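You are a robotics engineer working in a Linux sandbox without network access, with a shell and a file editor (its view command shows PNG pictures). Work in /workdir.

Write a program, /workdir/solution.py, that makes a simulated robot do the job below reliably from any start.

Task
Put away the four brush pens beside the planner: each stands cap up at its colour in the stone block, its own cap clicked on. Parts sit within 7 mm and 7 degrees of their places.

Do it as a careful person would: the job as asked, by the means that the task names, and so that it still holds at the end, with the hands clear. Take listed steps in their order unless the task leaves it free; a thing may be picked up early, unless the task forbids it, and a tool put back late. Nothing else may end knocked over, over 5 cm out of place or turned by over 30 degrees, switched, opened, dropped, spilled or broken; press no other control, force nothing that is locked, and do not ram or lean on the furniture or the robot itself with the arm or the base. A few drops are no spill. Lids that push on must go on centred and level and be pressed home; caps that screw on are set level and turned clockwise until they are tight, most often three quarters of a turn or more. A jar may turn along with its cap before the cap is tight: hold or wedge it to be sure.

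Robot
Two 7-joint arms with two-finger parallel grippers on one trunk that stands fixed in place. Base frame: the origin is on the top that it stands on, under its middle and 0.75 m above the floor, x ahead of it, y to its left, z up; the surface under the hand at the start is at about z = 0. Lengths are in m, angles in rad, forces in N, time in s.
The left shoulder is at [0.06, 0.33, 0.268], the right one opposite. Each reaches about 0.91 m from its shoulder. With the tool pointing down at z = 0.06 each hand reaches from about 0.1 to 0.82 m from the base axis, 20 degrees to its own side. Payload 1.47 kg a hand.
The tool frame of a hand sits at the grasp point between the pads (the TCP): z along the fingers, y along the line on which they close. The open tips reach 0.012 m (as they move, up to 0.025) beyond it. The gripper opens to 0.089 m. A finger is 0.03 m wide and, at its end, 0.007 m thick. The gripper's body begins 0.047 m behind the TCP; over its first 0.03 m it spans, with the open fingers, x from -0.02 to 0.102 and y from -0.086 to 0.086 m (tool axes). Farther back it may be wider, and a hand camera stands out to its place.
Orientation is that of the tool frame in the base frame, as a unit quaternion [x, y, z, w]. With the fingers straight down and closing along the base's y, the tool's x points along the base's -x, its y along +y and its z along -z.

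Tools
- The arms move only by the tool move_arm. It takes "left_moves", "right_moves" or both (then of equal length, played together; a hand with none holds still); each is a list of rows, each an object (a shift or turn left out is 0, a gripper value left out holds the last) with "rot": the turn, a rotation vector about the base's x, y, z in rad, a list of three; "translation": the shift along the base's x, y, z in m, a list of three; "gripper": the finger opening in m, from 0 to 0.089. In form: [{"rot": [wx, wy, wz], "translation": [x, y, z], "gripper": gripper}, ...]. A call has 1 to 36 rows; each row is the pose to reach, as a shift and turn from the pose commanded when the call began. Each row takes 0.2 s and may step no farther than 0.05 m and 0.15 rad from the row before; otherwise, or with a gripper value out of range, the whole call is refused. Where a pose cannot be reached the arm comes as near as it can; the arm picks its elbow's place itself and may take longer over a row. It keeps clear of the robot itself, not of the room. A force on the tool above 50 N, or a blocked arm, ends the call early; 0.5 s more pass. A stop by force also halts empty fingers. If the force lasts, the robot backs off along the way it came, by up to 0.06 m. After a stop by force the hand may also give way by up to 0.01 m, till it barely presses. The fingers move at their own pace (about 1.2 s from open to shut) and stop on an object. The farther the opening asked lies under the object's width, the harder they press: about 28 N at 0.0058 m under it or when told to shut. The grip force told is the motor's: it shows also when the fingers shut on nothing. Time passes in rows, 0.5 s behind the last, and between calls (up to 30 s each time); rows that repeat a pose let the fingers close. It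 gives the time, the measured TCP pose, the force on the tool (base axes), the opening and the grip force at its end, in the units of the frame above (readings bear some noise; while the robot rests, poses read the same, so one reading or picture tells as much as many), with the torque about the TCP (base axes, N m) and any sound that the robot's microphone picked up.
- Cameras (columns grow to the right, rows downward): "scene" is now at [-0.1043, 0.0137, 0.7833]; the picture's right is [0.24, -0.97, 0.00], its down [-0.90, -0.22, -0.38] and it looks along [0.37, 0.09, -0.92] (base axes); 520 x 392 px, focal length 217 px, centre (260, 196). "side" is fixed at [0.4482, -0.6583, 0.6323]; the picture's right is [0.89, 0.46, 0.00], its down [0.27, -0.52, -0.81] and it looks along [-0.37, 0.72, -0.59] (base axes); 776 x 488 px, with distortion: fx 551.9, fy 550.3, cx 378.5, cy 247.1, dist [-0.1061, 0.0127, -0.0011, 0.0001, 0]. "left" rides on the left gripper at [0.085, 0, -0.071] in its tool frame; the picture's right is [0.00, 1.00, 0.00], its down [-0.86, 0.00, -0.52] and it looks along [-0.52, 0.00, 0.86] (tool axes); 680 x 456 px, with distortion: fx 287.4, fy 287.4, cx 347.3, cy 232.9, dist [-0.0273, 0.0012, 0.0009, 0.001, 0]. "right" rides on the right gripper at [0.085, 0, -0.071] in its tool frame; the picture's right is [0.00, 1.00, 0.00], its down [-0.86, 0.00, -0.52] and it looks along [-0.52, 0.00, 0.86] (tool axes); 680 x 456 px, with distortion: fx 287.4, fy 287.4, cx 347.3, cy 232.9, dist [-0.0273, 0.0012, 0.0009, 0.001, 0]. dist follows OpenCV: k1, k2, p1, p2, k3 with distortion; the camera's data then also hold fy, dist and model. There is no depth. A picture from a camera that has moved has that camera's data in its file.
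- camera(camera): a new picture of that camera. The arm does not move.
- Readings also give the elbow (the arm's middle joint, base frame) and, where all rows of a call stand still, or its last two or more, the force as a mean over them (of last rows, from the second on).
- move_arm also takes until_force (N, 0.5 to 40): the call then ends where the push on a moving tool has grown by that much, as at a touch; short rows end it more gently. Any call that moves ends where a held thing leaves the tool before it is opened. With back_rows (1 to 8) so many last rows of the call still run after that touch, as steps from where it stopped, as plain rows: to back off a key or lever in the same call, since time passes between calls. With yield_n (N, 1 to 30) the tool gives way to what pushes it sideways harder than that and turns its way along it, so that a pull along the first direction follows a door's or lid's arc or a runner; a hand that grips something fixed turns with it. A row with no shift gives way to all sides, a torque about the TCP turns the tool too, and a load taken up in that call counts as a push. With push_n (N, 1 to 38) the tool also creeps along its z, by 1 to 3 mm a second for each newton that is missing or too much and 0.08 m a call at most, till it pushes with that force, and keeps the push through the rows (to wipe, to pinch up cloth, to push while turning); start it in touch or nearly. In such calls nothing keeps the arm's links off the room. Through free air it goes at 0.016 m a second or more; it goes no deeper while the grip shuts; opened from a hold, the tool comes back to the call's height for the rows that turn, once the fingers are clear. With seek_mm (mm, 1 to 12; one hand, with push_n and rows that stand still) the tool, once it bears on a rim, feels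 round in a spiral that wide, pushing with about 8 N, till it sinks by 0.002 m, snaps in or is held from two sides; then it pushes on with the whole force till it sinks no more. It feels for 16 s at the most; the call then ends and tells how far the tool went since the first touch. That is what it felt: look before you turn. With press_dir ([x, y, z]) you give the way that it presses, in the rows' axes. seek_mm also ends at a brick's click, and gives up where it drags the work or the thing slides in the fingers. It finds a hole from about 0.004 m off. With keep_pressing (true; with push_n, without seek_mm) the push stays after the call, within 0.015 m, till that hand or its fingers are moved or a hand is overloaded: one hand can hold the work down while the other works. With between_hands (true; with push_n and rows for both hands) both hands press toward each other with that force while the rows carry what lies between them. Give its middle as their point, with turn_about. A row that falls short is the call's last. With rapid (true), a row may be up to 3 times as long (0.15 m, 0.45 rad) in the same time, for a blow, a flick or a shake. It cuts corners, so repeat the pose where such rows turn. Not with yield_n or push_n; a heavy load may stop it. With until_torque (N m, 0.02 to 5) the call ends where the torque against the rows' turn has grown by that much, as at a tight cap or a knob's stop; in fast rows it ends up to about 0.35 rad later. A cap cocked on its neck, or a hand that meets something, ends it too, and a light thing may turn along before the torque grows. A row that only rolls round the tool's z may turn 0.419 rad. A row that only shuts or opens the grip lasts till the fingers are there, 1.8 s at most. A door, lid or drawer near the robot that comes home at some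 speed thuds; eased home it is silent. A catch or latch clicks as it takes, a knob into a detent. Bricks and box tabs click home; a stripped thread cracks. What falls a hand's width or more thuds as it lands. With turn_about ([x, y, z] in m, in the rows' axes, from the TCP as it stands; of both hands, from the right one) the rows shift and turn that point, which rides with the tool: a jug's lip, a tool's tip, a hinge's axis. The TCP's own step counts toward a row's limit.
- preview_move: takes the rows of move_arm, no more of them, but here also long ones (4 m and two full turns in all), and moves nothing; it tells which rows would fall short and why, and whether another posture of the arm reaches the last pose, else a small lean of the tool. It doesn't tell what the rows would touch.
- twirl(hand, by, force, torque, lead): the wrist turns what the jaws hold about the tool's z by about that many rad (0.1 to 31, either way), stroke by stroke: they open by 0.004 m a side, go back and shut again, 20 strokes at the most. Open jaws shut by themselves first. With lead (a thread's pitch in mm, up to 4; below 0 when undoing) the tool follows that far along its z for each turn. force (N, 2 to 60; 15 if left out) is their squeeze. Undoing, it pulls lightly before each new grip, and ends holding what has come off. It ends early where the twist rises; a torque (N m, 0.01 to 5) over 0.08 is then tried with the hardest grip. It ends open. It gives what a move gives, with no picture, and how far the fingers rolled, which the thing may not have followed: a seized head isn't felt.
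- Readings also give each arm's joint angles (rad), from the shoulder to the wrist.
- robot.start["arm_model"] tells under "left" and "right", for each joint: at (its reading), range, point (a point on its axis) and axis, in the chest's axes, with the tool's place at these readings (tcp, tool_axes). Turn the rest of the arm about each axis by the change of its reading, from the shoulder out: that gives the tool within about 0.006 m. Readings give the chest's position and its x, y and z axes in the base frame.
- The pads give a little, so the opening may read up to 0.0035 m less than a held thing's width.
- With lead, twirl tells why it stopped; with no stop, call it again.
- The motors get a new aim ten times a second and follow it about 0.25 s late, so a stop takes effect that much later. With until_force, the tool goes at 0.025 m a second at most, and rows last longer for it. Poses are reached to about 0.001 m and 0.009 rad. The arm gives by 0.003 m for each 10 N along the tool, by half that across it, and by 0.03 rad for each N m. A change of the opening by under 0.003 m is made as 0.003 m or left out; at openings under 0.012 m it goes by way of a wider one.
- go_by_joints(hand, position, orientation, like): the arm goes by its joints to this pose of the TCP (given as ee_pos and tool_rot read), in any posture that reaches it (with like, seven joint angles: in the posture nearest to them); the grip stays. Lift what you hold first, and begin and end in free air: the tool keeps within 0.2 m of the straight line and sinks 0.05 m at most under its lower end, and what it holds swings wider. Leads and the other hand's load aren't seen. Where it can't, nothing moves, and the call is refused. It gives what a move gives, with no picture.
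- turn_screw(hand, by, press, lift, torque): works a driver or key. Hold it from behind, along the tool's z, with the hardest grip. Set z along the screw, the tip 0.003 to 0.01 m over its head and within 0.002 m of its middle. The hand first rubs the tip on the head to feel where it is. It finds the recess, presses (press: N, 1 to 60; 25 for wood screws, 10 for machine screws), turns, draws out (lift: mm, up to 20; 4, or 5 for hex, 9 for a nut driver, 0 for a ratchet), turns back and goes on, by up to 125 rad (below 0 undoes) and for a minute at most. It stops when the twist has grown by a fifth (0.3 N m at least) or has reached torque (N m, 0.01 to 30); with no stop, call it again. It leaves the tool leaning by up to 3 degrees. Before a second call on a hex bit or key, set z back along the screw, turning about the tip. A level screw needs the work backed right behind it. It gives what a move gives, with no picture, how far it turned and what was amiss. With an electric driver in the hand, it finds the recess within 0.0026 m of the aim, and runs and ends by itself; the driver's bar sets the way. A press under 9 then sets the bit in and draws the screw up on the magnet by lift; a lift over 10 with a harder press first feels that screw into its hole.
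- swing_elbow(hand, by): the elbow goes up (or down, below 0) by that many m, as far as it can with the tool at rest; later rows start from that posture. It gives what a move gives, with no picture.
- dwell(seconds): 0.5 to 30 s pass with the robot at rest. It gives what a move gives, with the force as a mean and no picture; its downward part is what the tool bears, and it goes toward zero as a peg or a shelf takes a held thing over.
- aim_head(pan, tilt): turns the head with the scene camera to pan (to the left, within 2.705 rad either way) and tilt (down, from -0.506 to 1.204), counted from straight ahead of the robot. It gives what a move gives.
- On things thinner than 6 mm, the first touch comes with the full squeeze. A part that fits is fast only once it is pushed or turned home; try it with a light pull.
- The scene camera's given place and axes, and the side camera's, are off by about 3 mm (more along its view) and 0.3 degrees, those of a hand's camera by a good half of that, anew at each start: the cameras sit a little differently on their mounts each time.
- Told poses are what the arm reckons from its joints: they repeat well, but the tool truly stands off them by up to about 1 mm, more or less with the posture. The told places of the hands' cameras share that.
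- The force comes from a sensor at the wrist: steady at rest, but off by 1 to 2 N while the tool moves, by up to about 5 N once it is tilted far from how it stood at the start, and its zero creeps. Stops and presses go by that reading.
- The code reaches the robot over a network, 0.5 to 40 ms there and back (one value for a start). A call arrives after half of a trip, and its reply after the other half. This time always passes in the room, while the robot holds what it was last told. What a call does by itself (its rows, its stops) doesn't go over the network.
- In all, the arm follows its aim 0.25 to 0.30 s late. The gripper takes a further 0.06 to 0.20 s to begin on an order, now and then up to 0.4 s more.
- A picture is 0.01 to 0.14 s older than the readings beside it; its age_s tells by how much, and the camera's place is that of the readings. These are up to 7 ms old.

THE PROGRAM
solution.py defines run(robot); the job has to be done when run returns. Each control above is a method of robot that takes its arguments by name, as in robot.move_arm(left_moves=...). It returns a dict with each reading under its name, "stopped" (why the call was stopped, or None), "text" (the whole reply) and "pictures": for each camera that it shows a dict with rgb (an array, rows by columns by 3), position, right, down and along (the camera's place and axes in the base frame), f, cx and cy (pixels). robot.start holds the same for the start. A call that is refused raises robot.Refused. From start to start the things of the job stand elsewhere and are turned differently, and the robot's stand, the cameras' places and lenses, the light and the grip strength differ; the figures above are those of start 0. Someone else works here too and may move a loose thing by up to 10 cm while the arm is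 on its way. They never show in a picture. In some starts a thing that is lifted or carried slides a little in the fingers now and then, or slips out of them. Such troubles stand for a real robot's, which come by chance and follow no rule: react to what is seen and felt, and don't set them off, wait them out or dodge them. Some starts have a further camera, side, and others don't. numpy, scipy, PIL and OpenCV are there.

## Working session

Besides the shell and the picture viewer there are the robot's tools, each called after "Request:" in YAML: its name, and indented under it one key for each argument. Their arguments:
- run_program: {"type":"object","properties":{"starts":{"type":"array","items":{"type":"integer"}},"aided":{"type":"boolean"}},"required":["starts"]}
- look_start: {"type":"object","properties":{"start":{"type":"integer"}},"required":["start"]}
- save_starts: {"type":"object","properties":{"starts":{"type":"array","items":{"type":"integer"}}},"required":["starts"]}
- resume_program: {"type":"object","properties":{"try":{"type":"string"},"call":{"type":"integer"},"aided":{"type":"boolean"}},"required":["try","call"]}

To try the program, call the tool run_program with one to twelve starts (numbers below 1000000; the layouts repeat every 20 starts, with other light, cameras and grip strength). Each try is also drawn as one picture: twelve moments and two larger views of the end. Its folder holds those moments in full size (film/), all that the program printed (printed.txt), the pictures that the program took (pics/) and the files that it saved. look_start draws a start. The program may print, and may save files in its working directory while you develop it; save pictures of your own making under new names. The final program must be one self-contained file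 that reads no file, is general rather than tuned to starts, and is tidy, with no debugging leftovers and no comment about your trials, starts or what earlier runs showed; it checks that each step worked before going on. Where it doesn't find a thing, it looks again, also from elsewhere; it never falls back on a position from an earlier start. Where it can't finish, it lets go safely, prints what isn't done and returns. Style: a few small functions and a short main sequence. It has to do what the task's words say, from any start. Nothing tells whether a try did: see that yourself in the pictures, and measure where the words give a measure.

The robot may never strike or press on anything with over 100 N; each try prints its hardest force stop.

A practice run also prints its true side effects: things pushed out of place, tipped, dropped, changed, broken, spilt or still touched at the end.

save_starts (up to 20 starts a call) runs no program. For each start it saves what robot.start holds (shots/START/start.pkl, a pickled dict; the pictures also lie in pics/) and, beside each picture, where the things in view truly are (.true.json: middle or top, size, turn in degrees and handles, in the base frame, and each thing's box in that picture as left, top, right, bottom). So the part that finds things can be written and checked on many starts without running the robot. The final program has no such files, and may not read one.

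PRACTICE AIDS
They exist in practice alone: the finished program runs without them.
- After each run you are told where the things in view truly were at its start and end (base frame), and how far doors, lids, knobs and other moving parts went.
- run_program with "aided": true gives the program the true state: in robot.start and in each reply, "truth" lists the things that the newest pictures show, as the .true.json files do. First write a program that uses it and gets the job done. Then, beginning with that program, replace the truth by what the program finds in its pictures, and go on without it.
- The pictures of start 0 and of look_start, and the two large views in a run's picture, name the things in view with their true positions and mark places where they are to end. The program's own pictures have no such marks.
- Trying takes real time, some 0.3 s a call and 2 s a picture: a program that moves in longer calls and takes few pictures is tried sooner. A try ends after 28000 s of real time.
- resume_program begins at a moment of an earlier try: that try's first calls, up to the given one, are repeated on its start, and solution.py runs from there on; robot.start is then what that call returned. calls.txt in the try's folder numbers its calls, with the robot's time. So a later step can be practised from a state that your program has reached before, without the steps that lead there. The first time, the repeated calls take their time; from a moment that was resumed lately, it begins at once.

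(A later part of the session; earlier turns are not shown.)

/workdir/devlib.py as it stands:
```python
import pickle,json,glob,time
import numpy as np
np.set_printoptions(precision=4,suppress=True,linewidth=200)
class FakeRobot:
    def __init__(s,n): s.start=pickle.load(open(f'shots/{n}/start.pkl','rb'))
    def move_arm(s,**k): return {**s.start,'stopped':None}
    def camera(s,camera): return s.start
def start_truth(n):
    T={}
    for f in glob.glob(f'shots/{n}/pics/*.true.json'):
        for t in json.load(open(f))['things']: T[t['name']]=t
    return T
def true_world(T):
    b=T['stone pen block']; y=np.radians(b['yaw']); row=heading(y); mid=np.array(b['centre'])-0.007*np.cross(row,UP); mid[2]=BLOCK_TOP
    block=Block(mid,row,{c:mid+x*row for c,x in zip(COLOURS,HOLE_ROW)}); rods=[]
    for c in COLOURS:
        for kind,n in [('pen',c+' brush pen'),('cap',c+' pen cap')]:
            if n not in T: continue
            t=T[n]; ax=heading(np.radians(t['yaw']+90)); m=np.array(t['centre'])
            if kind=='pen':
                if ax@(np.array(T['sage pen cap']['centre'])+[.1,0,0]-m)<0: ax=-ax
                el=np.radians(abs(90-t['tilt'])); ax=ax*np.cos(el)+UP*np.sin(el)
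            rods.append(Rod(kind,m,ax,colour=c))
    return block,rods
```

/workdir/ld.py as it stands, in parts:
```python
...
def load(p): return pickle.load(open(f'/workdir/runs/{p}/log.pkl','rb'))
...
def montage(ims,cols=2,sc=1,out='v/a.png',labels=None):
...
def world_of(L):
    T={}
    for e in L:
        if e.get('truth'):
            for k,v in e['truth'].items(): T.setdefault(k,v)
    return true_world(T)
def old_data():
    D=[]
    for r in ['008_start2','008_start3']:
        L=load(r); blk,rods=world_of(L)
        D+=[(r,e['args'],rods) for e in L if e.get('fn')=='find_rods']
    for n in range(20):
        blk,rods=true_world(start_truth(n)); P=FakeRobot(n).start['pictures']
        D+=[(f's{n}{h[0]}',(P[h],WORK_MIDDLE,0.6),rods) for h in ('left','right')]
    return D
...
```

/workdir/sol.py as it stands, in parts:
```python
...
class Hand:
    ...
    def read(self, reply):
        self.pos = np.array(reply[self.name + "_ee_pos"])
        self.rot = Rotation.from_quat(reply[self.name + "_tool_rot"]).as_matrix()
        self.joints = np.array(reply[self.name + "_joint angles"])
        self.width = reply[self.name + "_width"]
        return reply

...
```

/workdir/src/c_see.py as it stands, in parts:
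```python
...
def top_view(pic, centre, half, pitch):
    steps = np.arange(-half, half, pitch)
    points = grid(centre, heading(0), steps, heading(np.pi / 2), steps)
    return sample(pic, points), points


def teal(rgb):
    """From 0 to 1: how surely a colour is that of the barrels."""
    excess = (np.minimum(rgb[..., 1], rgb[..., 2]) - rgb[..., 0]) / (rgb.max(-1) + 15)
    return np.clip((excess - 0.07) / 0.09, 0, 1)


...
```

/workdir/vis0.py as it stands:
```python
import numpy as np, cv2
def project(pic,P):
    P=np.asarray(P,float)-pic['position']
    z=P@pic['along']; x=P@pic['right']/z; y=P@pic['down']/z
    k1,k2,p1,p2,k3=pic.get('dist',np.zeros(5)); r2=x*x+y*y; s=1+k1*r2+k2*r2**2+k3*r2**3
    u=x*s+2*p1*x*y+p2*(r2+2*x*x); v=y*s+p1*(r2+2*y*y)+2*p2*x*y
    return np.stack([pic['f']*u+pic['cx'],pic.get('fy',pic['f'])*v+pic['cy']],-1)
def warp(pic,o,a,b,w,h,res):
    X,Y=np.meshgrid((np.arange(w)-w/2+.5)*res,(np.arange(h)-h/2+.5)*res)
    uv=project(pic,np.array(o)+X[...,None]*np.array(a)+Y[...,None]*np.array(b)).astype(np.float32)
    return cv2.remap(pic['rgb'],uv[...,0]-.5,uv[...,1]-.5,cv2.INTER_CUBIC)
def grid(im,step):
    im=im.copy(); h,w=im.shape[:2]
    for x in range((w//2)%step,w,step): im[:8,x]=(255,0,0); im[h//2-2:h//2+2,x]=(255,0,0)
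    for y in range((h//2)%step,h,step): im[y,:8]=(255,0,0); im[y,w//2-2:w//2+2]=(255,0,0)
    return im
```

Request:
run_program:
  starts: [2,4,5,6]
  aided: true

```text
start 2: the program ran to its end; ended at 349 s after 179 calls; force stops 0; side effects: none; picture: runs/011_start2/film.png
truly, at the start (base frame, m): stone pen block middle [0.184, -0.097, 0.028], turned 109.0 degrees; ochre brush pen middle [0.292, 0.277, 0.005], turned -90.0 degrees; sand brush pen middle [0.324, 0.31, 0.005], turned -114.0 degrees; sage brush pen middle [0.461, -0.072, 0.017], turned 19.0 degrees; rose brush pen middle [0.367, -0.167, 0.005], turned 154.0 degrees; ochre pen cap middle [0.219, 0.143, 0.006], turned -86.0 degrees; sand pen cap middle [0.251, -0.285, 0.006], turned -90.0 degrees; sage pen cap middle [0.348, 0.071, 0.017], turned 156.0 degrees; rose pen cap middle [0.206, 0.22, 0.006], turned -90.0 degrees; sepia fineliner cap middle [0.669, -0.187, 0.122], turned 0.0 degrees; black fineliner cap middle [0.669, -0.161, 0.122], turned 0.0 degrees; blush highlighter cap middle [0.669, -0.213, 0.122], turned 0.0 degrees; binder clip lever middle [0.506, -0.042, 0.015], turned to 31.4 degrees (shut 0.0, open 68.0); wire binder clip middle [0.511, -0.052, 0.002], turned -65.0 degrees; sepia fineliner middle [0.67, -0.187, 0.066], turned 0.0 degrees; black fineliner middle [0.67, -0.161, 0.066], turned 0.0 degrees
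truly, at the end (base frame, m): stone pen block middle [0.184, -0.097, 0.028], turned 109.0 degrees; ochre brush pen middle [0.292, 0.276, 0.005], turned -90.0 degrees; sand brush pen middle [0.185, -0.121, 0.102], turned 109.0 degrees; sage brush pen middle [0.461, -0.072, 0.017], turned 19.0 degrees; rose brush pen middle [0.155, -0.034, 0.102], turned -80.0 degrees; ochre pen cap middle [0.219, 0.143, 0.006], turned -86.0 degrees; sand pen cap middle [0.185, -0.121, 0.177], turned -90.0 degrees; sage pen cap middle [0.348, 0.071, 0.017], turned 156.0 degrees; rose pen cap middle [0.206, 0.22, 0.006], turned -90.0 degrees; shopping card middle [0.34, 0.78, 0.0], its own corners [[0.308, 0.835, 0.0], [0.299, 0.731, 0.0], [0.372, 0.724, 0.0], [0.382, 0.829, 0.0]], 100% lying open; print key middle [0.316, -0.582, 0.039], slid to -0.0 (shut 0.0, open 0.002); swatch card middle [0.26, 0.6, 0.0], its own corners [[0.216, 0.647, 0.0], [0.231, 0.543, 0.0], [0.304, 0.553, 0.0], [0.289, 0.657, 0.0]], 100% lying open; label printer's power key middle [0.316, -0.534, 0.039], slid to -0.0 (shut 0.0, open 0.002); ink pad lid middle [0.399, 0.6, 0.014], turned to -0.0 degrees (shut 0.0, open 175.0); label printer middle [0.36, -0.56, 0.018], turned -90.0 degrees; cassette flap middle [0.39, -0.56, 0.035], turned to -0.0 degrees (shut 0.0, open 110.0)
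truly, parts that move: binder clip lever turns from 0 (shut) to 68 (open) degrees: 31.4 at the start, 31.4 to 31.4 on the way, 31.4 at the end; print key slides from 0 (shut) to 2 (open) mm: -0 at the start, -0 to -0 on the way, -0 at the end; label printer's power key slides from 0 (shut) to 2 (open) mm: -0 at the start, -0 to -0 on the way, -0 at the end; cassette flap turns from 0 (shut) to 110 (open) degrees: -0 at the start, -0 to -0 on the way, -0 at the end; binder clip lever turns from 0 (shut) to 67 (open) degrees: 32.8 at the start, 32.8 to 32.8 on the way, 32.8 at the end; planner cover turns from 0 (shut) to 180 (open) degrees: 177.9 at the start, 177.9 to 177.9 on the way, 177.9 at the end; ink pad lid turns from 0 (shut) to 175 (open) degrees: -0 at the start, -0 to -0 on the way, -0 at the end; punch plunger slides from 0 (shut) to 7 (open) mm: -0 at the start, -0 to -0 on the way, -0 at the end
124 Trying again: the pen does not stand in its hole.
136 Trying again: the right hand cannot reach [ 0.54 -0.03  0.34].
149 Trying again: the right hand cannot reach [ 0.54 -0.03  0.34].
162 Trying again: the right hand cannot reach [ 0.54 -0.03  0.34].
175 Trying again: the right hand cannot reach [ 0.54 -0.03  0.34].
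179 Not done: pen of ochre, sage, rose.
179 Not done: cap of ochre, sage, rose.

start 4: the program ran to its end; ended at 169 s after 70 calls; force stops 0; side effects: none; picture: runs/011_start4/film.png
truly, at the start (base frame, m): stone pen block middle [0.196, -0.228, 0.028], turned -76.0 degrees; ochre brush pen middle [0.287, 0.174, 0.005], turned -93.0 degrees; sand brush pen middle [0.324, 0.21, 0.005], turned -114.0 degrees; sage brush pen middle [0.432, -0.184, 0.017], turned 7.0 degrees; rose brush pen middle [0.367, -0.267, 0.005], turned 154.0 degrees; ochre pen cap middle [0.206, 0.045, 0.006], turned -90.0 degrees; sand pen cap middle [0.251, -0.385, 0.006], turned -90.0 degrees; sage pen cap middle [0.352, -0.021, 0.017], turned 144.0 degrees; rose pen cap middle [0.206, 0.12, 0.006], turned -90.0 degrees; left calendar page middle [0.416, 0.039, 0.012], its own corners [[0.303, 0.083, 0.014], [0.332, -0.052, 0.009], [0.532, -0.006, 0.009], [0.499, 0.128, 0.014]], 100% lying open; right calendar page middle [0.447, -0.097, 0.013], its own corners [[0.332, -0.052, 0.009], [0.364, -0.186, 0.014], [0.561, -0.141, 0.014], [0.532, -0.006, 0.009]], 100% lying open; review page middle [0.447, -0.097, 0.012], its own corners [[0.332, -0.052, 0.009], [0.364, -0.186, 0.014], [0.561, -0.141, 0.014], [0.532, -0.006, 0.009]], 100% lying open; planner cover middle [0.416, 0.042, 0.007], turned to 177.9 degrees (shut 0.0, open 180.0); planner middle [0.45, -0.101, 0.007], turned -77.0 degrees; binder clip lever middle [0.398, 0.107, 0.015], turned to 32.4 degrees (shut 0.0, open 67.0); binder clip lever middle [0.482, -0.164, 0.015], turned to 31.4 degrees (shut 0.0, open 68.0)
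truly, at the end (base frame, m): stone pen block middle [0.196, -0.228, 0.028], turned -76.0 degrees; ochre brush pen middle [0.287, 0.174, 0.005], turned -93.0 degrees; sand brush pen middle [0.324, 0.21, 0.005], turned -114.0 degrees; sage brush pen middle [0.432, -0.184, 0.017], turned 7.0 degrees; rose brush pen middle [0.367, -0.267, 0.005], turned 154.0 degrees; ochre pen cap middle [0.206, 0.045, 0.006], turned -90.0 degrees; sand pen cap middle [0.251, -0.385, 0.006], turned -90.0 degrees; sage pen cap middle [0.352, -0.021, 0.017], turned 144.0 degrees; rose pen cap middle [0.206, 0.12, 0.006], turned -90.0 degrees; print key middle [0.316, -0.682, 0.039], slid to -0.0 (shut 0.0, open 0.002); label printer's power key middle [0.316, -0.634, 0.039], slid to -0.0 (shut 0.0, open 0.002); label printer middle [0.36, -0.66, 0.018], turned -90.0 degrees; cassette flap middle [0.39, -0.66, 0.035], turned to -0.0 degrees (shut 0.0, open 110.0); shopping card middle [0.34, 0.68, 0.0], its own corners [[0.308, 0.735, 0.0], [0.299, 0.631, 0.0], [0.372, 0.624, 0.0], [0.382, 0.729, 0.0]], 100% lying open; misspelt label middle [0.245, -0.64, 0.0], turned -66.0 degrees; punch plunger middle [0.492, 0.7, 0.043], slid to -0.0 (shut 0.0, open 0.007)
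truly, parts that move: planner cover turns from 0 (shut) to 180 (open) degrees: 177.9 at the start, 177.9 to 177.9 on the way, 177.9 at the end; binder clip lever turns from 0 (shut) to 67 (open) degrees: 32.4 at the start, 32.4 to 32.4 on the way, 32.4 at the end; binder clip lever turns from 0 (shut) to 68 (open) degrees: 31.4 at the start, 31.4 to 31.4 on the way, 31.4 at the end; print key slides from 0 (shut) to 2 (open) mm: -0 at the start, -0 to -0 on the way, -0 at the end; label printer's power key slides from 0 (shut) to 2 (open) mm: -0 at the start, -0 to -0 on the way, -0 at the end; cassette flap turns from 0 (shut) to 110 (open) degrees: -0 at the start, -0 to -0 on the way, -0 at the end; binder clip lever turns from 0 (shut) to 67 (open) degrees: 32.4 at the start, 32.4 to 32.4 on the way, 32.4 at the end; punch plunger slides from 0 (shut) to 7 (open) mm: -0 at the start, -0 to -0 on the way, -0 at the end
14 Trying again: the right hand cannot reach [ 0.54 -0.03  0.34].
27 Trying again: the right hand cannot reach [ 0.54 -0.03  0.34].
40 Trying again: the right hand cannot reach [ 0.54 -0.03  0.34].
53 Trying again: the right hand cannot reach [ 0.54 -0.03  0.34].
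66 Trying again: the right hand cannot reach [ 0.54 -0.03  0.34].
70 Not done: pen of ochre, sand, sage, rose.
70 Not done: cap of ochre, sand, sage, rose.

start 5: the program ran to its end; ended at 193 s after 81 calls; force stops 0; side effects: none; picture: runs/011_start5/film.png
truly, at the start (base frame, m): stone pen block middle [0.206, -0.094, 0.028], turned -80.0 degrees; ochre brush pen middle [0.287, 0.274, 0.005], turned -93.0 degrees; sand brush pen middle [0.324, 0.31, 0.005], turned -114.0 degrees; sage brush pen middle [0.424, -0.068, 0.017], turned 14.0 degrees; rose brush pen middle [0.357, -0.177, 0.005], turned 151.0 degrees; ochre pen cap middle [0.206, 0.145, 0.006], turned -90.0 degrees; sand pen cap middle [0.251, -0.285, 0.006], turned -90.0 degrees; sage pen cap middle [0.324, 0.083, 0.017], turned 152.0 degrees; rose pen cap middle [0.216, 0.218, 0.006], turned -93.0 degrees; left calendar page middle [0.38, 0.151, 0.012], its own corners [[0.261, 0.18, 0.014], [0.307, 0.05, 0.009], [0.5, 0.122, 0.009], [0.45, 0.25, 0.014]], 100% lying open; planner cover middle [0.379, 0.153, 0.007], turned to 177.9 degrees (shut 0.0, open 180.0); binder clip lever middle [0.353, 0.216, 0.015], turned to 32.3 degrees (shut 0.0, open 67.0); wire binder clip middle [0.35, 0.227, 0.002], turned 108.0 degrees; olive highlighter cap middle [0.429, 0.305, 0.006], turned 67.0 degrees; right calendar page middle [0.428, 0.02, 0.013], its own corners [[0.307, 0.05, 0.009], [0.357, -0.079, 0.014], [0.546, -0.008, 0.014], [0.5, 0.121, 0.009]], 100% lying open; planner middle [0.431, 0.017, 0.007], turned -70.0 degrees
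truly, at the end (base frame, m): stone pen block middle [0.206, -0.094, 0.028], turned -80.0 degrees; ochre brush pen middle [0.287, 0.274, 0.005], turned -93.0 degrees; sand brush pen middle [0.324, 0.31, 0.005], turned -114.0 degrees; sage brush pen middle [0.424, -0.068, 0.017], turned 14.0 degrees; rose brush pen middle [0.357, -0.177, 0.005], turned 151.0 degrees; ochre pen cap middle [0.206, 0.145, 0.006], turned -90.0 degrees; sand pen cap middle [0.251, -0.285, 0.006], turned -90.0 degrees; sage pen cap middle [0.324, 0.083, 0.017], turned 152.0 degrees; rose pen cap middle [0.216, 0.218, 0.006], turned -93.0 degrees; shopping card middle [0.34, 0.78, 0.0], its own corners [[0.308, 0.835, 0.0], [0.299, 0.731, 0.0], [0.372, 0.724, 0.0], [0.382, 0.829, 0.0]], 100% lying open; print key middle [0.316, -0.582, 0.039], slid to -0.0 (shut 0.0, open 0.002); swatch card middle [0.26, 0.6, 0.0], its own corners [[0.216, 0.647, 0.0], [0.231, 0.543, 0.0], [0.304, 0.553, 0.0], [0.289, 0.657, 0.0]], 100% lying open; label printer's power key middle [0.316, -0.534, 0.039], slid to -0.0 (shut 0.0, open 0.002); ink pad lid middle [0.399, 0.6, 0.014], turned to -0.0 degrees (shut 0.0, open 175.0); label printer middle [0.36, -0.56, 0.018], turned -90.0 degrees; cassette flap middle [0.39, -0.56, 0.035], turned to -0.0 degrees (shut 0.0, open 110.0)
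truly, parts that move: planner cover turns from 0 (shut) to 180 (open) degrees: 177.9 at the start, 177.9 to 177.9 on the way, 177.9 at the end; binder clip lever turns from 0 (shut) to 67 (open) degrees: 32.3 at the start, 32.3 to 32.3 on the way, 32.3 at the end; print key slides from 0 (shut) to 2 (open) mm: -0 at the start, -0 to -0 on the way, -0 at the end; label printer's power key slides from 0 (shut) to 2 (open) mm: -0 at the start, -0 to -0 on the way, -0 at the end; cassette flap turns from 0 (shut) to 110 (open) degrees: -0 at the start, -0 to -0 on the way, -0 at the end; ink pad lid turns from 0 (shut) to 175 (open) degrees: -0 at the start, -0 to -0 on the way, -0 at the end; punch plunger slides from 0 (shut) to 7 (open) mm: -0 at the start, -0 to -0 on the way, -0 at the end; binder clip lever turns from 0 (shut) to 68 (open) degrees: 31.4 at the start, 31.4 to 31.4 on the way, 31.4 at the end
14 Trying again: the right hand cannot reach [ 0.54 -0.03  0.34].
27 Trying again: the right hand cannot reach [ 0.54 -0.03  0.34].
40 Trying again: the right hand cannot reach [ 0.54 -0.03  0.34].
64 Trying again: the pen is not where it was.
77 Trying again: the right hand cannot reach [ 0.54 -0.03  0.34].
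81 Not done: pen of ochre, sand, sage, rose.
81 Not done: cap of ochre, sand, sage, rose.

start 6: the program ran to its end; ended at 458 s after 229 calls; force stops 0; side effects: none; picture: runs/011_start6/film.png
truly, at the start (base frame, m): stone pen block middle [0.226, -0.133, 0.028], turned -97.0 degrees; ochre brush pen middle [0.287, 0.274, 0.005], turned -93.0 degrees; sand brush pen middle [0.324, 0.31, 0.005], turned -114.0 degrees; sage brush pen middle [0.436, -0.061, 0.017], turned 11.0 degrees; rose brush pen middle [0.339, -0.193, 0.005], turned 150.0 degrees; ochre pen cap middle [0.206, 0.145, 0.006], turned -90.0 degrees; sand pen cap middle [0.251, -0.285, 0.006], turned -90.0 degrees; sage pen cap middle [0.345, 0.095, 0.017], turned 148.0 degrees; rose pen cap middle [0.202, 0.204, 0.006], turned -94.0 degrees; right calendar page middle [0.445, 0.026, 0.013], its own corners [[0.327, 0.063, 0.009], [0.369, -0.068, 0.014], [0.562, -0.009, 0.014], [0.523, 0.123, 0.009]], 100% lying open; review page middle [0.445, 0.026, 0.012], its own corners [[0.327, 0.063, 0.009], [0.369, -0.068, 0.014], [0.562, -0.009, 0.014], [0.523, 0.123, 0.009]], 100% lying open; left calendar page middle [0.404, 0.16, 0.012], its own corners [[0.288, 0.195, 0.014], [0.327, 0.063, 0.009], [0.523, 0.123, 0.009], [0.481, 0.255, 0.014]], 100% lying open; planner middle [0.448, 0.023, 0.007], turned -73.0 degrees; planner cover middle [0.404, 0.162, 0.007], turned to 177.9 degrees (shut 0.0, open 180.0); bookmark ribbon middle [0.293, 0.06, 0.002], its own corners [[0.325, 0.064, 0.006], [0.323, 0.072, 0.006], [0.26, 0.056, 0.0], [0.262, 0.047, 0.0]], 100% lying open; binder clip lever middle [0.485, -0.038, 0.015], turned to 31.4 degrees (shut 0.0, open 68.0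)
truly, at the end (base frame, m): stone pen block middle [0.227, -0.133, 0.028], turned -97.0 degrees; ochre brush pen middle [0.287, 0.274, 0.005], turned -93.0 degrees; sand brush pen middle [0.236, -0.112, 0.102], turned 68.0 degrees; sage brush pen middle [0.436, -0.061, 0.017], turned 11.0 degrees; rose brush pen middle [0.225, -0.202, 0.102], turned -102.0 degrees; ochre pen cap middle [0.206, 0.145, 0.006], turned -90.0 degrees; sand pen cap middle [0.236, -0.112, 0.177], turned -93.0 degrees; sage pen cap middle [0.345, 0.095, 0.017], turned 148.0 degrees; rose pen cap middle [0.202, 0.204, 0.006], turned -94.0 degrees; shopping card middle [0.34, 0.78, 0.0], its own corners [[0.308, 0.835, 0.0], [0.299, 0.731, 0.0], [0.372, 0.724, 0.0], [0.382, 0.829, 0.0]], 100% lying open; print key middle [0.316, -0.582, 0.039], slid to -0.0 (shut 0.0, open 0.002); swatch card middle [0.26, 0.6, 0.0], its own corners [[0.216, 0.647, 0.0], [0.231, 0.543, 0.0], [0.304, 0.553, 0.0], [0.289, 0.657, 0.0]], 100% lying open; label printer's power key middle [0.316, -0.534, 0.039], slid to -0.0 (shut 0.0, open 0.002); ink pad lid middle [0.399, 0.6, 0.014], turned to -0.0 degrees (shut 0.0, open 175.0); label printer middle [0.36, -0.56, 0.018], turned -90.0 degrees; cassette flap middle [0.39, -0.56, 0.035], turned to -0.0 degrees (shut 0.0, open 110.0)
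truly, parts that move: planner cover turns from 0 (shut) to 180 (open) degrees: 177.9 at the start, 177.9 to 177.9 on the way, 177.9 at the end; binder clip lever turns from 0 (shut) to 68 (open) degrees: 31.4 at the start, 31.4 to 31.4 on the way, 31.4 at the end; print key slides from 0 (shut) to 2 (open) mm: -0 at the start, -0 to -0 on the way, -0 at the end; label printer's power key slides from 0 (shut) to 2 (open) mm: -0 at the start, -0 to -0 on the way, -0 at the end; cassette flap turns from 0 (shut) to 110 (open) degrees: -0 at the start, -0 to -0 on the way, -0 at the end; binder clip lever turns from 0 (shut) to 67 (open) degrees: 32.4 at the start, 32.4 to 32.4 on the way, 32.4 at the end; ink pad lid turns from 0 (shut) to 175 (open) degrees: -0 at the start, -0 to -0 on the way, -0 at the end; punch plunger slides from 0 (shut) to 7 (open) mm: -0 at the start, -0 to -0 on the way, -0 at the end
123 Trying again: the pen does not enter its hole.
186 Trying again: the pen does not stand in its hole.
199 Trying again: the right hand cannot reach [ 0.54 -0.03  0.34].
212 Trying again: the right hand cannot reach [ 0.54 -0.03  0.34].
225 Trying again: the right hand cannot reach [ 0.54 -0.03  0.34].
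229 Not done: pen of ochre, sage, rose.
229 Not done: cap of ochre, sage, rose.
```

```bash
cd /workdir && python3 show.py 011_start4 0 14 | cut -c1-220 | grep -v travel; python3 show.py 011_start5 0 14 | cut -c1-220 | grep -v travel;  python3 show.py 011_start2 72 124 | cut -c1-190 | grep -v -e inspect -e travel
```

```text
1 mo l [] 504.8 -5.1 275.7 w 88.9 F 0.3 -0.1 -0.1  
1 mo l [] 430.5 170.3 275.7 w 88.7 F -0.1 0.0 0.0  
   rods [('cap', '251 -287')]
   rods [('cap', '250 -286')]
   stereo_rod 250.8 -286.7 6.6 | 1.000 -0.004 0.000
74 mo l ['pick'] 247.2 -286.1 111.9 w 27.3 F 0.1 -0.2 0.0  
75 mo l ['pick'] 246.8 -286.0 45.0 w 27.3 F 0.1 -0.5 -0.3   [sac tool 4.3 -0.8 39.0 tilt 91]
76 mo l ['pick'] 247.0 -287.2 25.0 w 27.3 F -0.2 0.1 1.0 STOP 17 (left hand): the force on the tool changed  [sac tool 4.1 -2.2 19.0 tilt 91]
77 mo l ['pick'] 247.0 -287.3 25.0 w 27.3 F 0.0 0.1 0.6   [sac tool 4.1 -2.3 19.0 tilt 91]
78 mo l ['pick'] 246.8 -287.4 25.2 w 13.2 F 0.1 -0.2 0.1   [sac tool 4.1 -0.5 19.2 tilt 91]
   in_tool 3.9 -0.8 19.2 | 1.000 -0.004 0.006
79 mo l ['pick'] 246.6 -285.8 110.8 w 13.2 F 0.2 -0.4 -0.2   [sac tool 4.3 0.1 19.8 tilt 90]
80 mo l ['pick'] 300.4 -170.2 280.7 w 13.2 F 0.5 -0.1 0.1   [sac tool 4.6 -0.3 19.7 tilt 90]
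82 pic l approach
   block err -0.4 -2.8 0.0
83 mo l ['approach'] 243.5 -83.4 215.5 w 13.2 F -1.8 -1.4 1.0   [sac tool 4.4 0.2 19.8 tilt 1]
84 pic l cap
85 mo l ['cap'] 251.9 -143.1 215.8 w 13.2 F -1.3 -1.1 0.7   [sac tool 4.7 0.6 19.3 tilt 1]
86 pic l cap
   stereo_line ['183.8 -123.2 140.0', '5.1 -6.9 1000.0']
87 mo l ['cap'] 232.4 -114.1 227.0 w 13.2 F -1.5 -1.5 0.9   [sac tool 3.9 -0.5 19.6 tilt 1]
88 mo l ['cap'] 203.3 -119.8 226.7 w 13.2 F -1.7 -1.5 0.9   [sac tool 4.5 -0.2 19.6 tilt 1]
89 pic l cap
90 mo l ['cap'] 201.9 -119.9 211.2 w 13.2 F -1.4 -1.1 1.3   [sac tool 4.0 -0.2 19.2 tilt 1]
91 mo l ['cap'] 204.3 -120.0 207.9 w 13.2 F -1.7 -1.4 1.0   [sac tool 4.7 -0.4 19.6 tilt 1]
92 mo l ['cap'] 203.3 -120.6 207.4 w 13.2 F -1.5 -1.4 2.2 STOP 3 (left hand): the force on the tool changed   [sac tool 4.2 -0.0 19.6 tilt 1]
93 mo l ['cap'] 203.2 -120.5 207.4 w 22.0 F -1.4 -1.4 1.0   [sac tool 29.2 -2.1 19.5 tilt 0]
94 mo l ['cap'] 203.5 -119.8 185.4 w 22.0 F -1.8 -1.4 0.9   [sac tool 7.2 -1.3 19.7 tilt 0]
95 mo l ['cap'] 203.5 -119.8 185.0 w 12.8 F -1.6 -1.4 1.0   [sac tool 6.8 -0.1 18.9 tilt 0]
96 mo l ['cap'] 203.3 -120.5 183.4 w 12.8 F -1.5 -0.5 0.7 STOP 7 (left hand): the force on the tool changed   [sac tool 6.3 0.1 19.7 tilt 0] heard: snap
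97 mo l ['cap'] 203.4 -120.4 183.4 w 21.6 F -1.5 -1.1 1.0   [sac tool 6.3 -2.6 18.3 tilt 0]
98 mo l ['cap'] 242.8 -113.0 183.3 w 21.6 F -1.2 -1.3 0.7  
99 pic l cap
100 mo l ['cap'] 222.6 -93.8 288.1 w 21.6 F -0.1 -0.3 0.3  
   rods [('pen', '368 -169')]
   rods [('pen', '368 -168')]
   stereo_line ['368.1 -168.5 5.8', '438.7 898.6 3.9']
   stereo_rod 368.1 -168.5 5.8 | 0.439 0.899 0.004
106 mo l ['pick'] 367.8 -168.1 111.2 w 26.8 F 0.2 0.0 0.0  
107 mo l ['pick'] 368.2 -169.3 47.2 w 26.8 F 0.2 -0.3 0.5   [rop tool 1.6 -2.0 42.2 tilt 90]
108 mo l ['pick'] 368.1 -168.5 25.2 w 26.8 F 0.1 0.4 1.0 STOP 17 (left hand): the force on the tool changed  [rop tool 0.9 -1.6 20.2 tilt 90]
109 mo l ['pick'] 368.1 -168.5 25.2 w 26.8 F 0.0 0.1 0.5   [rop tool 0.9 -1.6 20.2 tilt 90]
110 mo l ['pick'] 368.1 -168.6 25.3 w 9.9 F 0.1 -0.2 1.0   [rop tool 1.0 0.6 20.3 tilt 90]
   in_tool 0.1 0.0 20.1 | 1.000 -0.007 -0.001
111 mo l ['pick'] 367.8 -167.6 111.0 w 9.9 F -0.1 -0.2 -0.5   [rop tool 1.1 0.9 20.0 tilt 90]
112 mo l ['pick'] 373.2 -101.0 280.5 w 9.9 F 0.3 0.1 0.2   [rop tool 1.3 0.3 19.5 tilt 90]
114 pic l approach
   block err -0.7 0.8 0.0
115 mo l ['approach'] 194.3 -27.7 220.1 w 9.9 F -1.4 -1.2 1.1   [rop tool 0.8 0.1 19.6 tilt 1]
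116 pic l stand
   held_pen 2.2 -0.7 20.1 | 1.000 0.000 -0.008
117 mo l ['stand'] 174.6 -30.8 178.2 w 9.9 F -1.5 -1.0 1.1   [rop tool 1.0 0.2 19.8 tilt 1]
118 pic l stand
   held_pen 2.2 -0.5 20.1 | 1.000 0.000 -0.008
119 mo l ['stand'] 174.4 -30.3 151.1 w 9.9 F -1.7 -1.1 1.1   [rop tool 1.1 -0.3 19.7 tilt 1]
120 mo l ['stand'] 174.5 -30.3 113.6 w 9.9 F -1.7 -1.2 1.1   [rop tool 0.6 -0.3 19.8 tilt 1]
121 mo l ['stand'] 174.5 -30.3 113.6 w 20.0 F -1.8 -1.4 1.4   [rop tool -11.4 -0.3 20.0 tilt 0]
122 mo l ['stand'] 198.9 -26.3 113.6 w 20.0 F -1.8 -1.9 1.6  
123 mo l ['stand'] 218.1 -22.4 173.7 w 20.0 F -1.6 -1.0 1.2  
124 pic l stand
   upright_line None
NOTE Trying again: the pen does not stand in its hole.Traceback (most recent call last):
  File "/workdir/show.py", line 22, in <module>
    if e['call']=='camera': print(n,'pic',h[0],e['stack'][-2]); continue
                                               ~~~~~~~~~~^^^^
IndexError: list index out of range
Traceback (most recent call last):
  File "/workdir/show.py", line 22, in <module>
    if e['call']=='camera': print(n,'pic',h[0],e['stack'][-2]); continue
                                               ~~~~~~~~~~^^^^
IndexError: list index out of range
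```

```bash
cd /workdir && python3 show.py 011_start6 112 124 | cut -c1-190 | grep -v -e inspect -e travel; python3 show.py 011_start6 175 200 | cut -c1-190 | grep -v -e inspect -e travel
```

```text
112 mo r ['pick'] 333.4 -192.6 111.7 w 10.0 F -0.3 0.2 0.1   [rop tool 2.2 0.5 19.7 tilt 90]
113 mo r ['pick'] 353.0 -116.3 280.1 w 10.0 F -0.2 0.3 0.2   [rop tool 2.5 -0.4 20.1 tilt 90]
115 pic r approach
   block err 0.0 -1.1 0.0
116 mo r ['approach'] 265.6 -208.4 220.4 w 10.0 F 0.7 -0.3 -0.6   [rop tool 1.4 0.1 19.9 tilt 0]
117 pic r stand
   held_pen 0.2 -0.8 20.1 | 1.000 0.000 -0.011
118 mo r ['stand'] 245.8 -205.1 180.7 w 10.0 F 0.2 -0.4 -0.3   [rop tool 1.6 0.6 20.2 tilt 1]
119 pic r stand
   held_pen -0.1 -0.7 20.1 | 1.000 0.000 -0.012
120 mo r ['stand'] 246.8 -204.5 153.2 w 10.0 F 0.2 -0.6 -0.6   [rop tool 2.1 -0.0 20.1 tilt 1]
121 mo r ['stand'] 246.6 -204.4 144.0 w 10.0 F 0.5 -0.7 0.7 STOP 7 (right hand): the force on the tool changed  [rop tool 1.3 0.9 20.0 tilt 1]
122 mo r ['stand'] 252.1 -208.2 143.0 w 10.4 F 3.8 5.2 10.2   [rop tool 2.3 -0.1 19.3 tilt 5]
123 mo r ['stand'] 251.5 -209.3 143.2 w 10.0 F 0.8 0.6 0.7 STOP 3 (right hand): the force on the tool changed  [rop tool 3.1 0.1 18.7 tilt 5]
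NOTE Trying again: the pen does not enter its hole.
124 mo r ['recover'] 250.4 -210.1 192.5 w 10.0 F 0.5 -0.7 -0.9   [rop tool 2.8 -0.1 18.6 tilt 5]
175 mo r ['approach'] 265.6 -209.0 221.3 w 10.0 F 0.6 -0.5 -0.5   [rop tool 1.7 0.5 20.0 tilt 1]
176 pic r stand
   held_pen -0.1 -0.9 20.2 | 1.000 0.000 -0.010
177 mo r ['stand'] 245.4 -204.2 179.6 w 10.0 F 0.6 -0.6 -0.1   [rop tool 1.5 -0.2 19.7 tilt 1]
178 pic r stand
   held_pen -0.1 -1.0 20.2 | 1.000 0.000 -0.012
179 mo r ['stand'] 246.7 -204.5 154.3 w 10.0 F 0.6 -0.5 -0.5   [rop tool 1.1 0.1 20.0 tilt 1]
180 mo r ['stand'] 246.6 -204.9 144.3 w 10.0 F 0.8 -0.7 0.5 STOP 8 (right hand): the force on the tool changed  [rop tool 1.1 0.5 20.0 tilt 1]
181 mo r ['stand'] 242.5 -204.8 99.5 w 10.0 F 0.8 -0.7 1.1 STOP 1 (right hand): it sank and bears again, or i  [rop tool 2.2 0.7 19.9 tilt 2]
182 mo r ['stand'] 242.1 -204.6 115.3 w 10.0 F 0.3 -0.7 -0.6   [rop tool 2.4 0.6 19.5 tilt 2]
183 mo r ['stand'] 242.1 -204.6 115.2 w 20.0 F 0.2 -0.2 -0.6   [rop tool -13.4 -0.1 17.1 tilt 0]
184 mo r ['stand'] 266.9 -209.2 115.7 w 20.0 F 0.4 -0.5 -0.3   [rop tool -14.2 0.5 42.4 tilt 0]
185 mo r ['stand'] 286.1 -212.5 176.5 w 20.0 F 0.6 -0.6 -0.7  
186 pic r stand
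   upright_line None
NOTE Trying again: the pen does not stand in its hole.
187 mo r ['recover'] 331.1 -220.1 175.2 w 20.0 F 0.3 -0.3 -0.3  
188 mo r ['recover'] 330.7 -219.6 300.1 w 20.0 F 0.6 -0.9 -0.4  
189 mo r ['recover'] 330.8 -219.6 300.0 w 88.8 F 0.4 -0.8 -0.4  
192 pic l overlook
   block err 5.3 47.4 0.0
   rods [('pen', '287 276'), ('cap', '201 204'), ('cap', '206 146'), ('cap', '342 93'), ('pen', '436 -63')]
195 pic r overlook
   block err 0.7 -0.9 0.0
   rods [('cap', '167 -208'), ('pen', '288 273'), ('cap', '202 203'), ('cap', '207 144'), ('cap', '344 102'), ('pen', '437 -54')]
198 pic l overlook
   block err -0.7 2.5 0.0
   rods [('pen', '288 277'), ('cap', '202 205'), ('cap', '206 147'), ('cap', '346 99'), ('pen', '439 -54')]
NOTE Trying again: the right hand cannot reach [ 0.54 -0.03  0.34].
200 mo r ['recover'] 282.3 -736.1 267.9 w 88.8 F -0.1 0.0 0.2  
```

```bash
cd /workdir && sed -i "s/e\['stack'\]\[-2\]); continue/e['stack'][-2:-1]); continue/" show.py && python3 show.py 011_start4 0 14 | cut -c1-220 | grep -e rods -e block; python3 show.py 011_start5 0 14 | cut -c1-220 | grep -e rods -e block
cat > t.py <<'EOF'
exec(open('ld.py').read())
def pic(run,n):
    return [e for e in load(run) if e.get('n')==n][0]['reply']['pictures'].popitem()[1]
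montage([pic('011_start2',124),pic('011_start6',186),pic('011_start6',119),pic('011_start6',115),pic('011_start2',89),pic('011_start2',99)],2,0.8)
EOF
python3 t.py
```

```text
   block None
   rods [('cap', '202 120'), ('cap', '202 45'), ('pen', '321 211'), ('pen', '364 -267'), ('cap', '345 -29')]
   block err 0.4 -0.8 0.0
   rods [('cap', '232 177'), ('cap', '207 45'), ('cap', '207 120'), ('cap', '253 -386'), ('pen', '369 -268'), ('cap', '352 -17'), ('pen', '434 -182')]
   block err -2.6 -0.7 0.0
   rods [('cap', '204 120'), ('cap', '204 45'), ('pen', '323 211'), ('cap', '250 -385'), ('pen', '366 -267'), ('cap', '351 -23')]
   block err -0.6 -1.1 0.0
   rods [('cap', '206 145'), ('cap', '215 217'), ('pen', '323 311'), ('cap', '252 -287'), ('cap', '320 78'), ('pen', '357 -178'), ('pen', '424 -72')]
   block err -1.3 -3.6 0.0
   rods [('cap', '204 142'), ('cap', '215 215'), ('cap', '250 -288'), ('cap', '321 87'), ('pen', '424 -66')]
   block err -0.8 -0.9 0.0
   rods [('pen', '287 274'), ('cap', '205 145'), ('cap', '215 218'), ('pen', '324 310'), ('cap', '252 -286'), ('cap', '324 85'), ('pen', '357 -177'), ('pen', '427 -62')]
```

View /workdir/v/a.png

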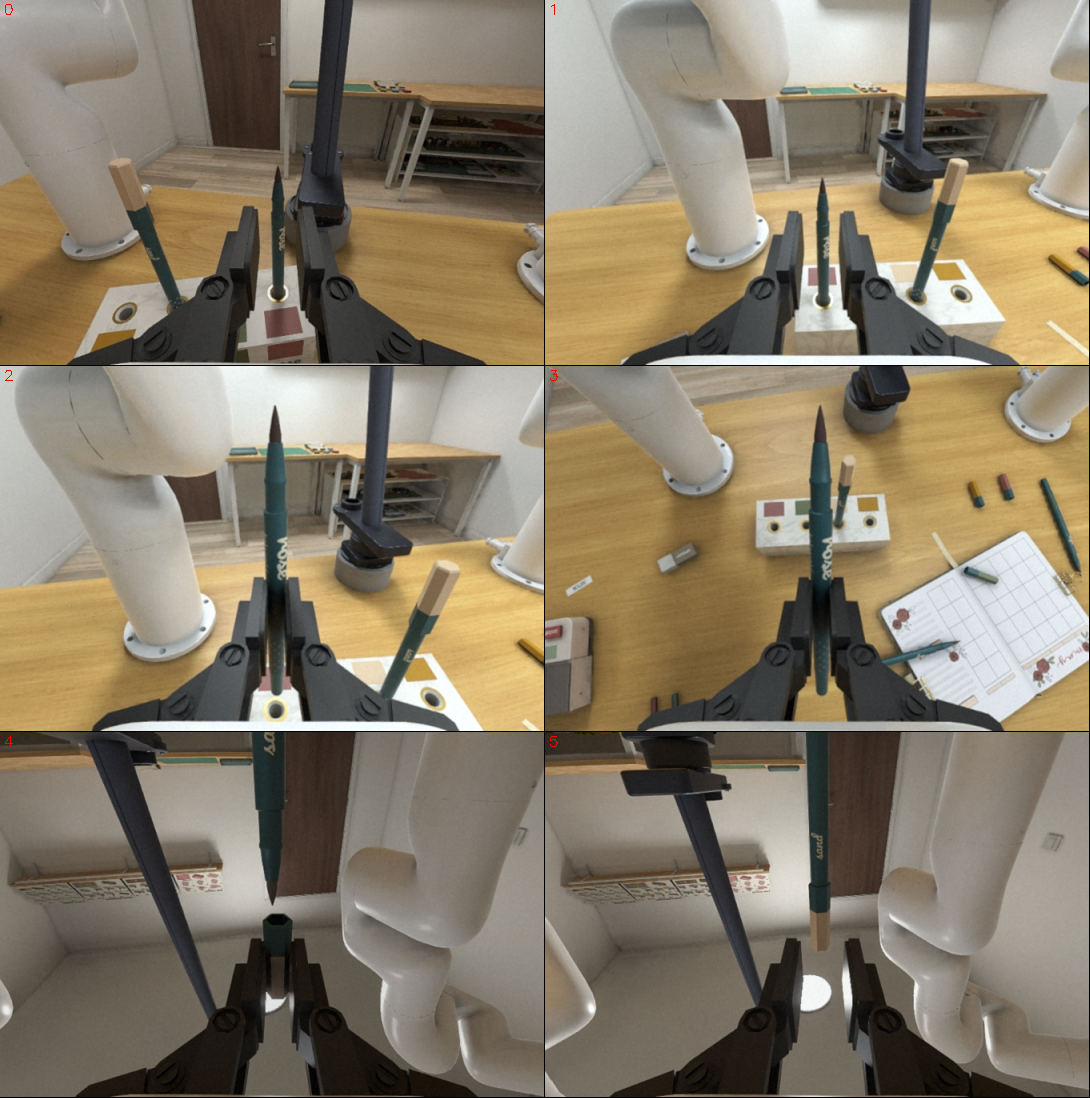

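```bash
cd /workdir && cat > t.py <<'EOF'
exec(open('ld.py').read())
ims=[]
for run in ['011_start4','011_start5']:
    L=load(run); P=[e['args'][0] for e in L if e.get('fn')=='find_rods'][:3]
    blk,rods=world_of(L); c=(rods[0].middle+rods[2].middle)/2
    for p in P:
        rgb,pts=top_view(p,c,0.14,0.0008)
        ims+=[np.vstack([rgb[::-1,::-1],np.repeat(teal(rgb)[::-1,::-1,None],3,2)*255])]
montage(ims[:6],3,1)
EOF
python3 t.py
```

```text
(no output)
```

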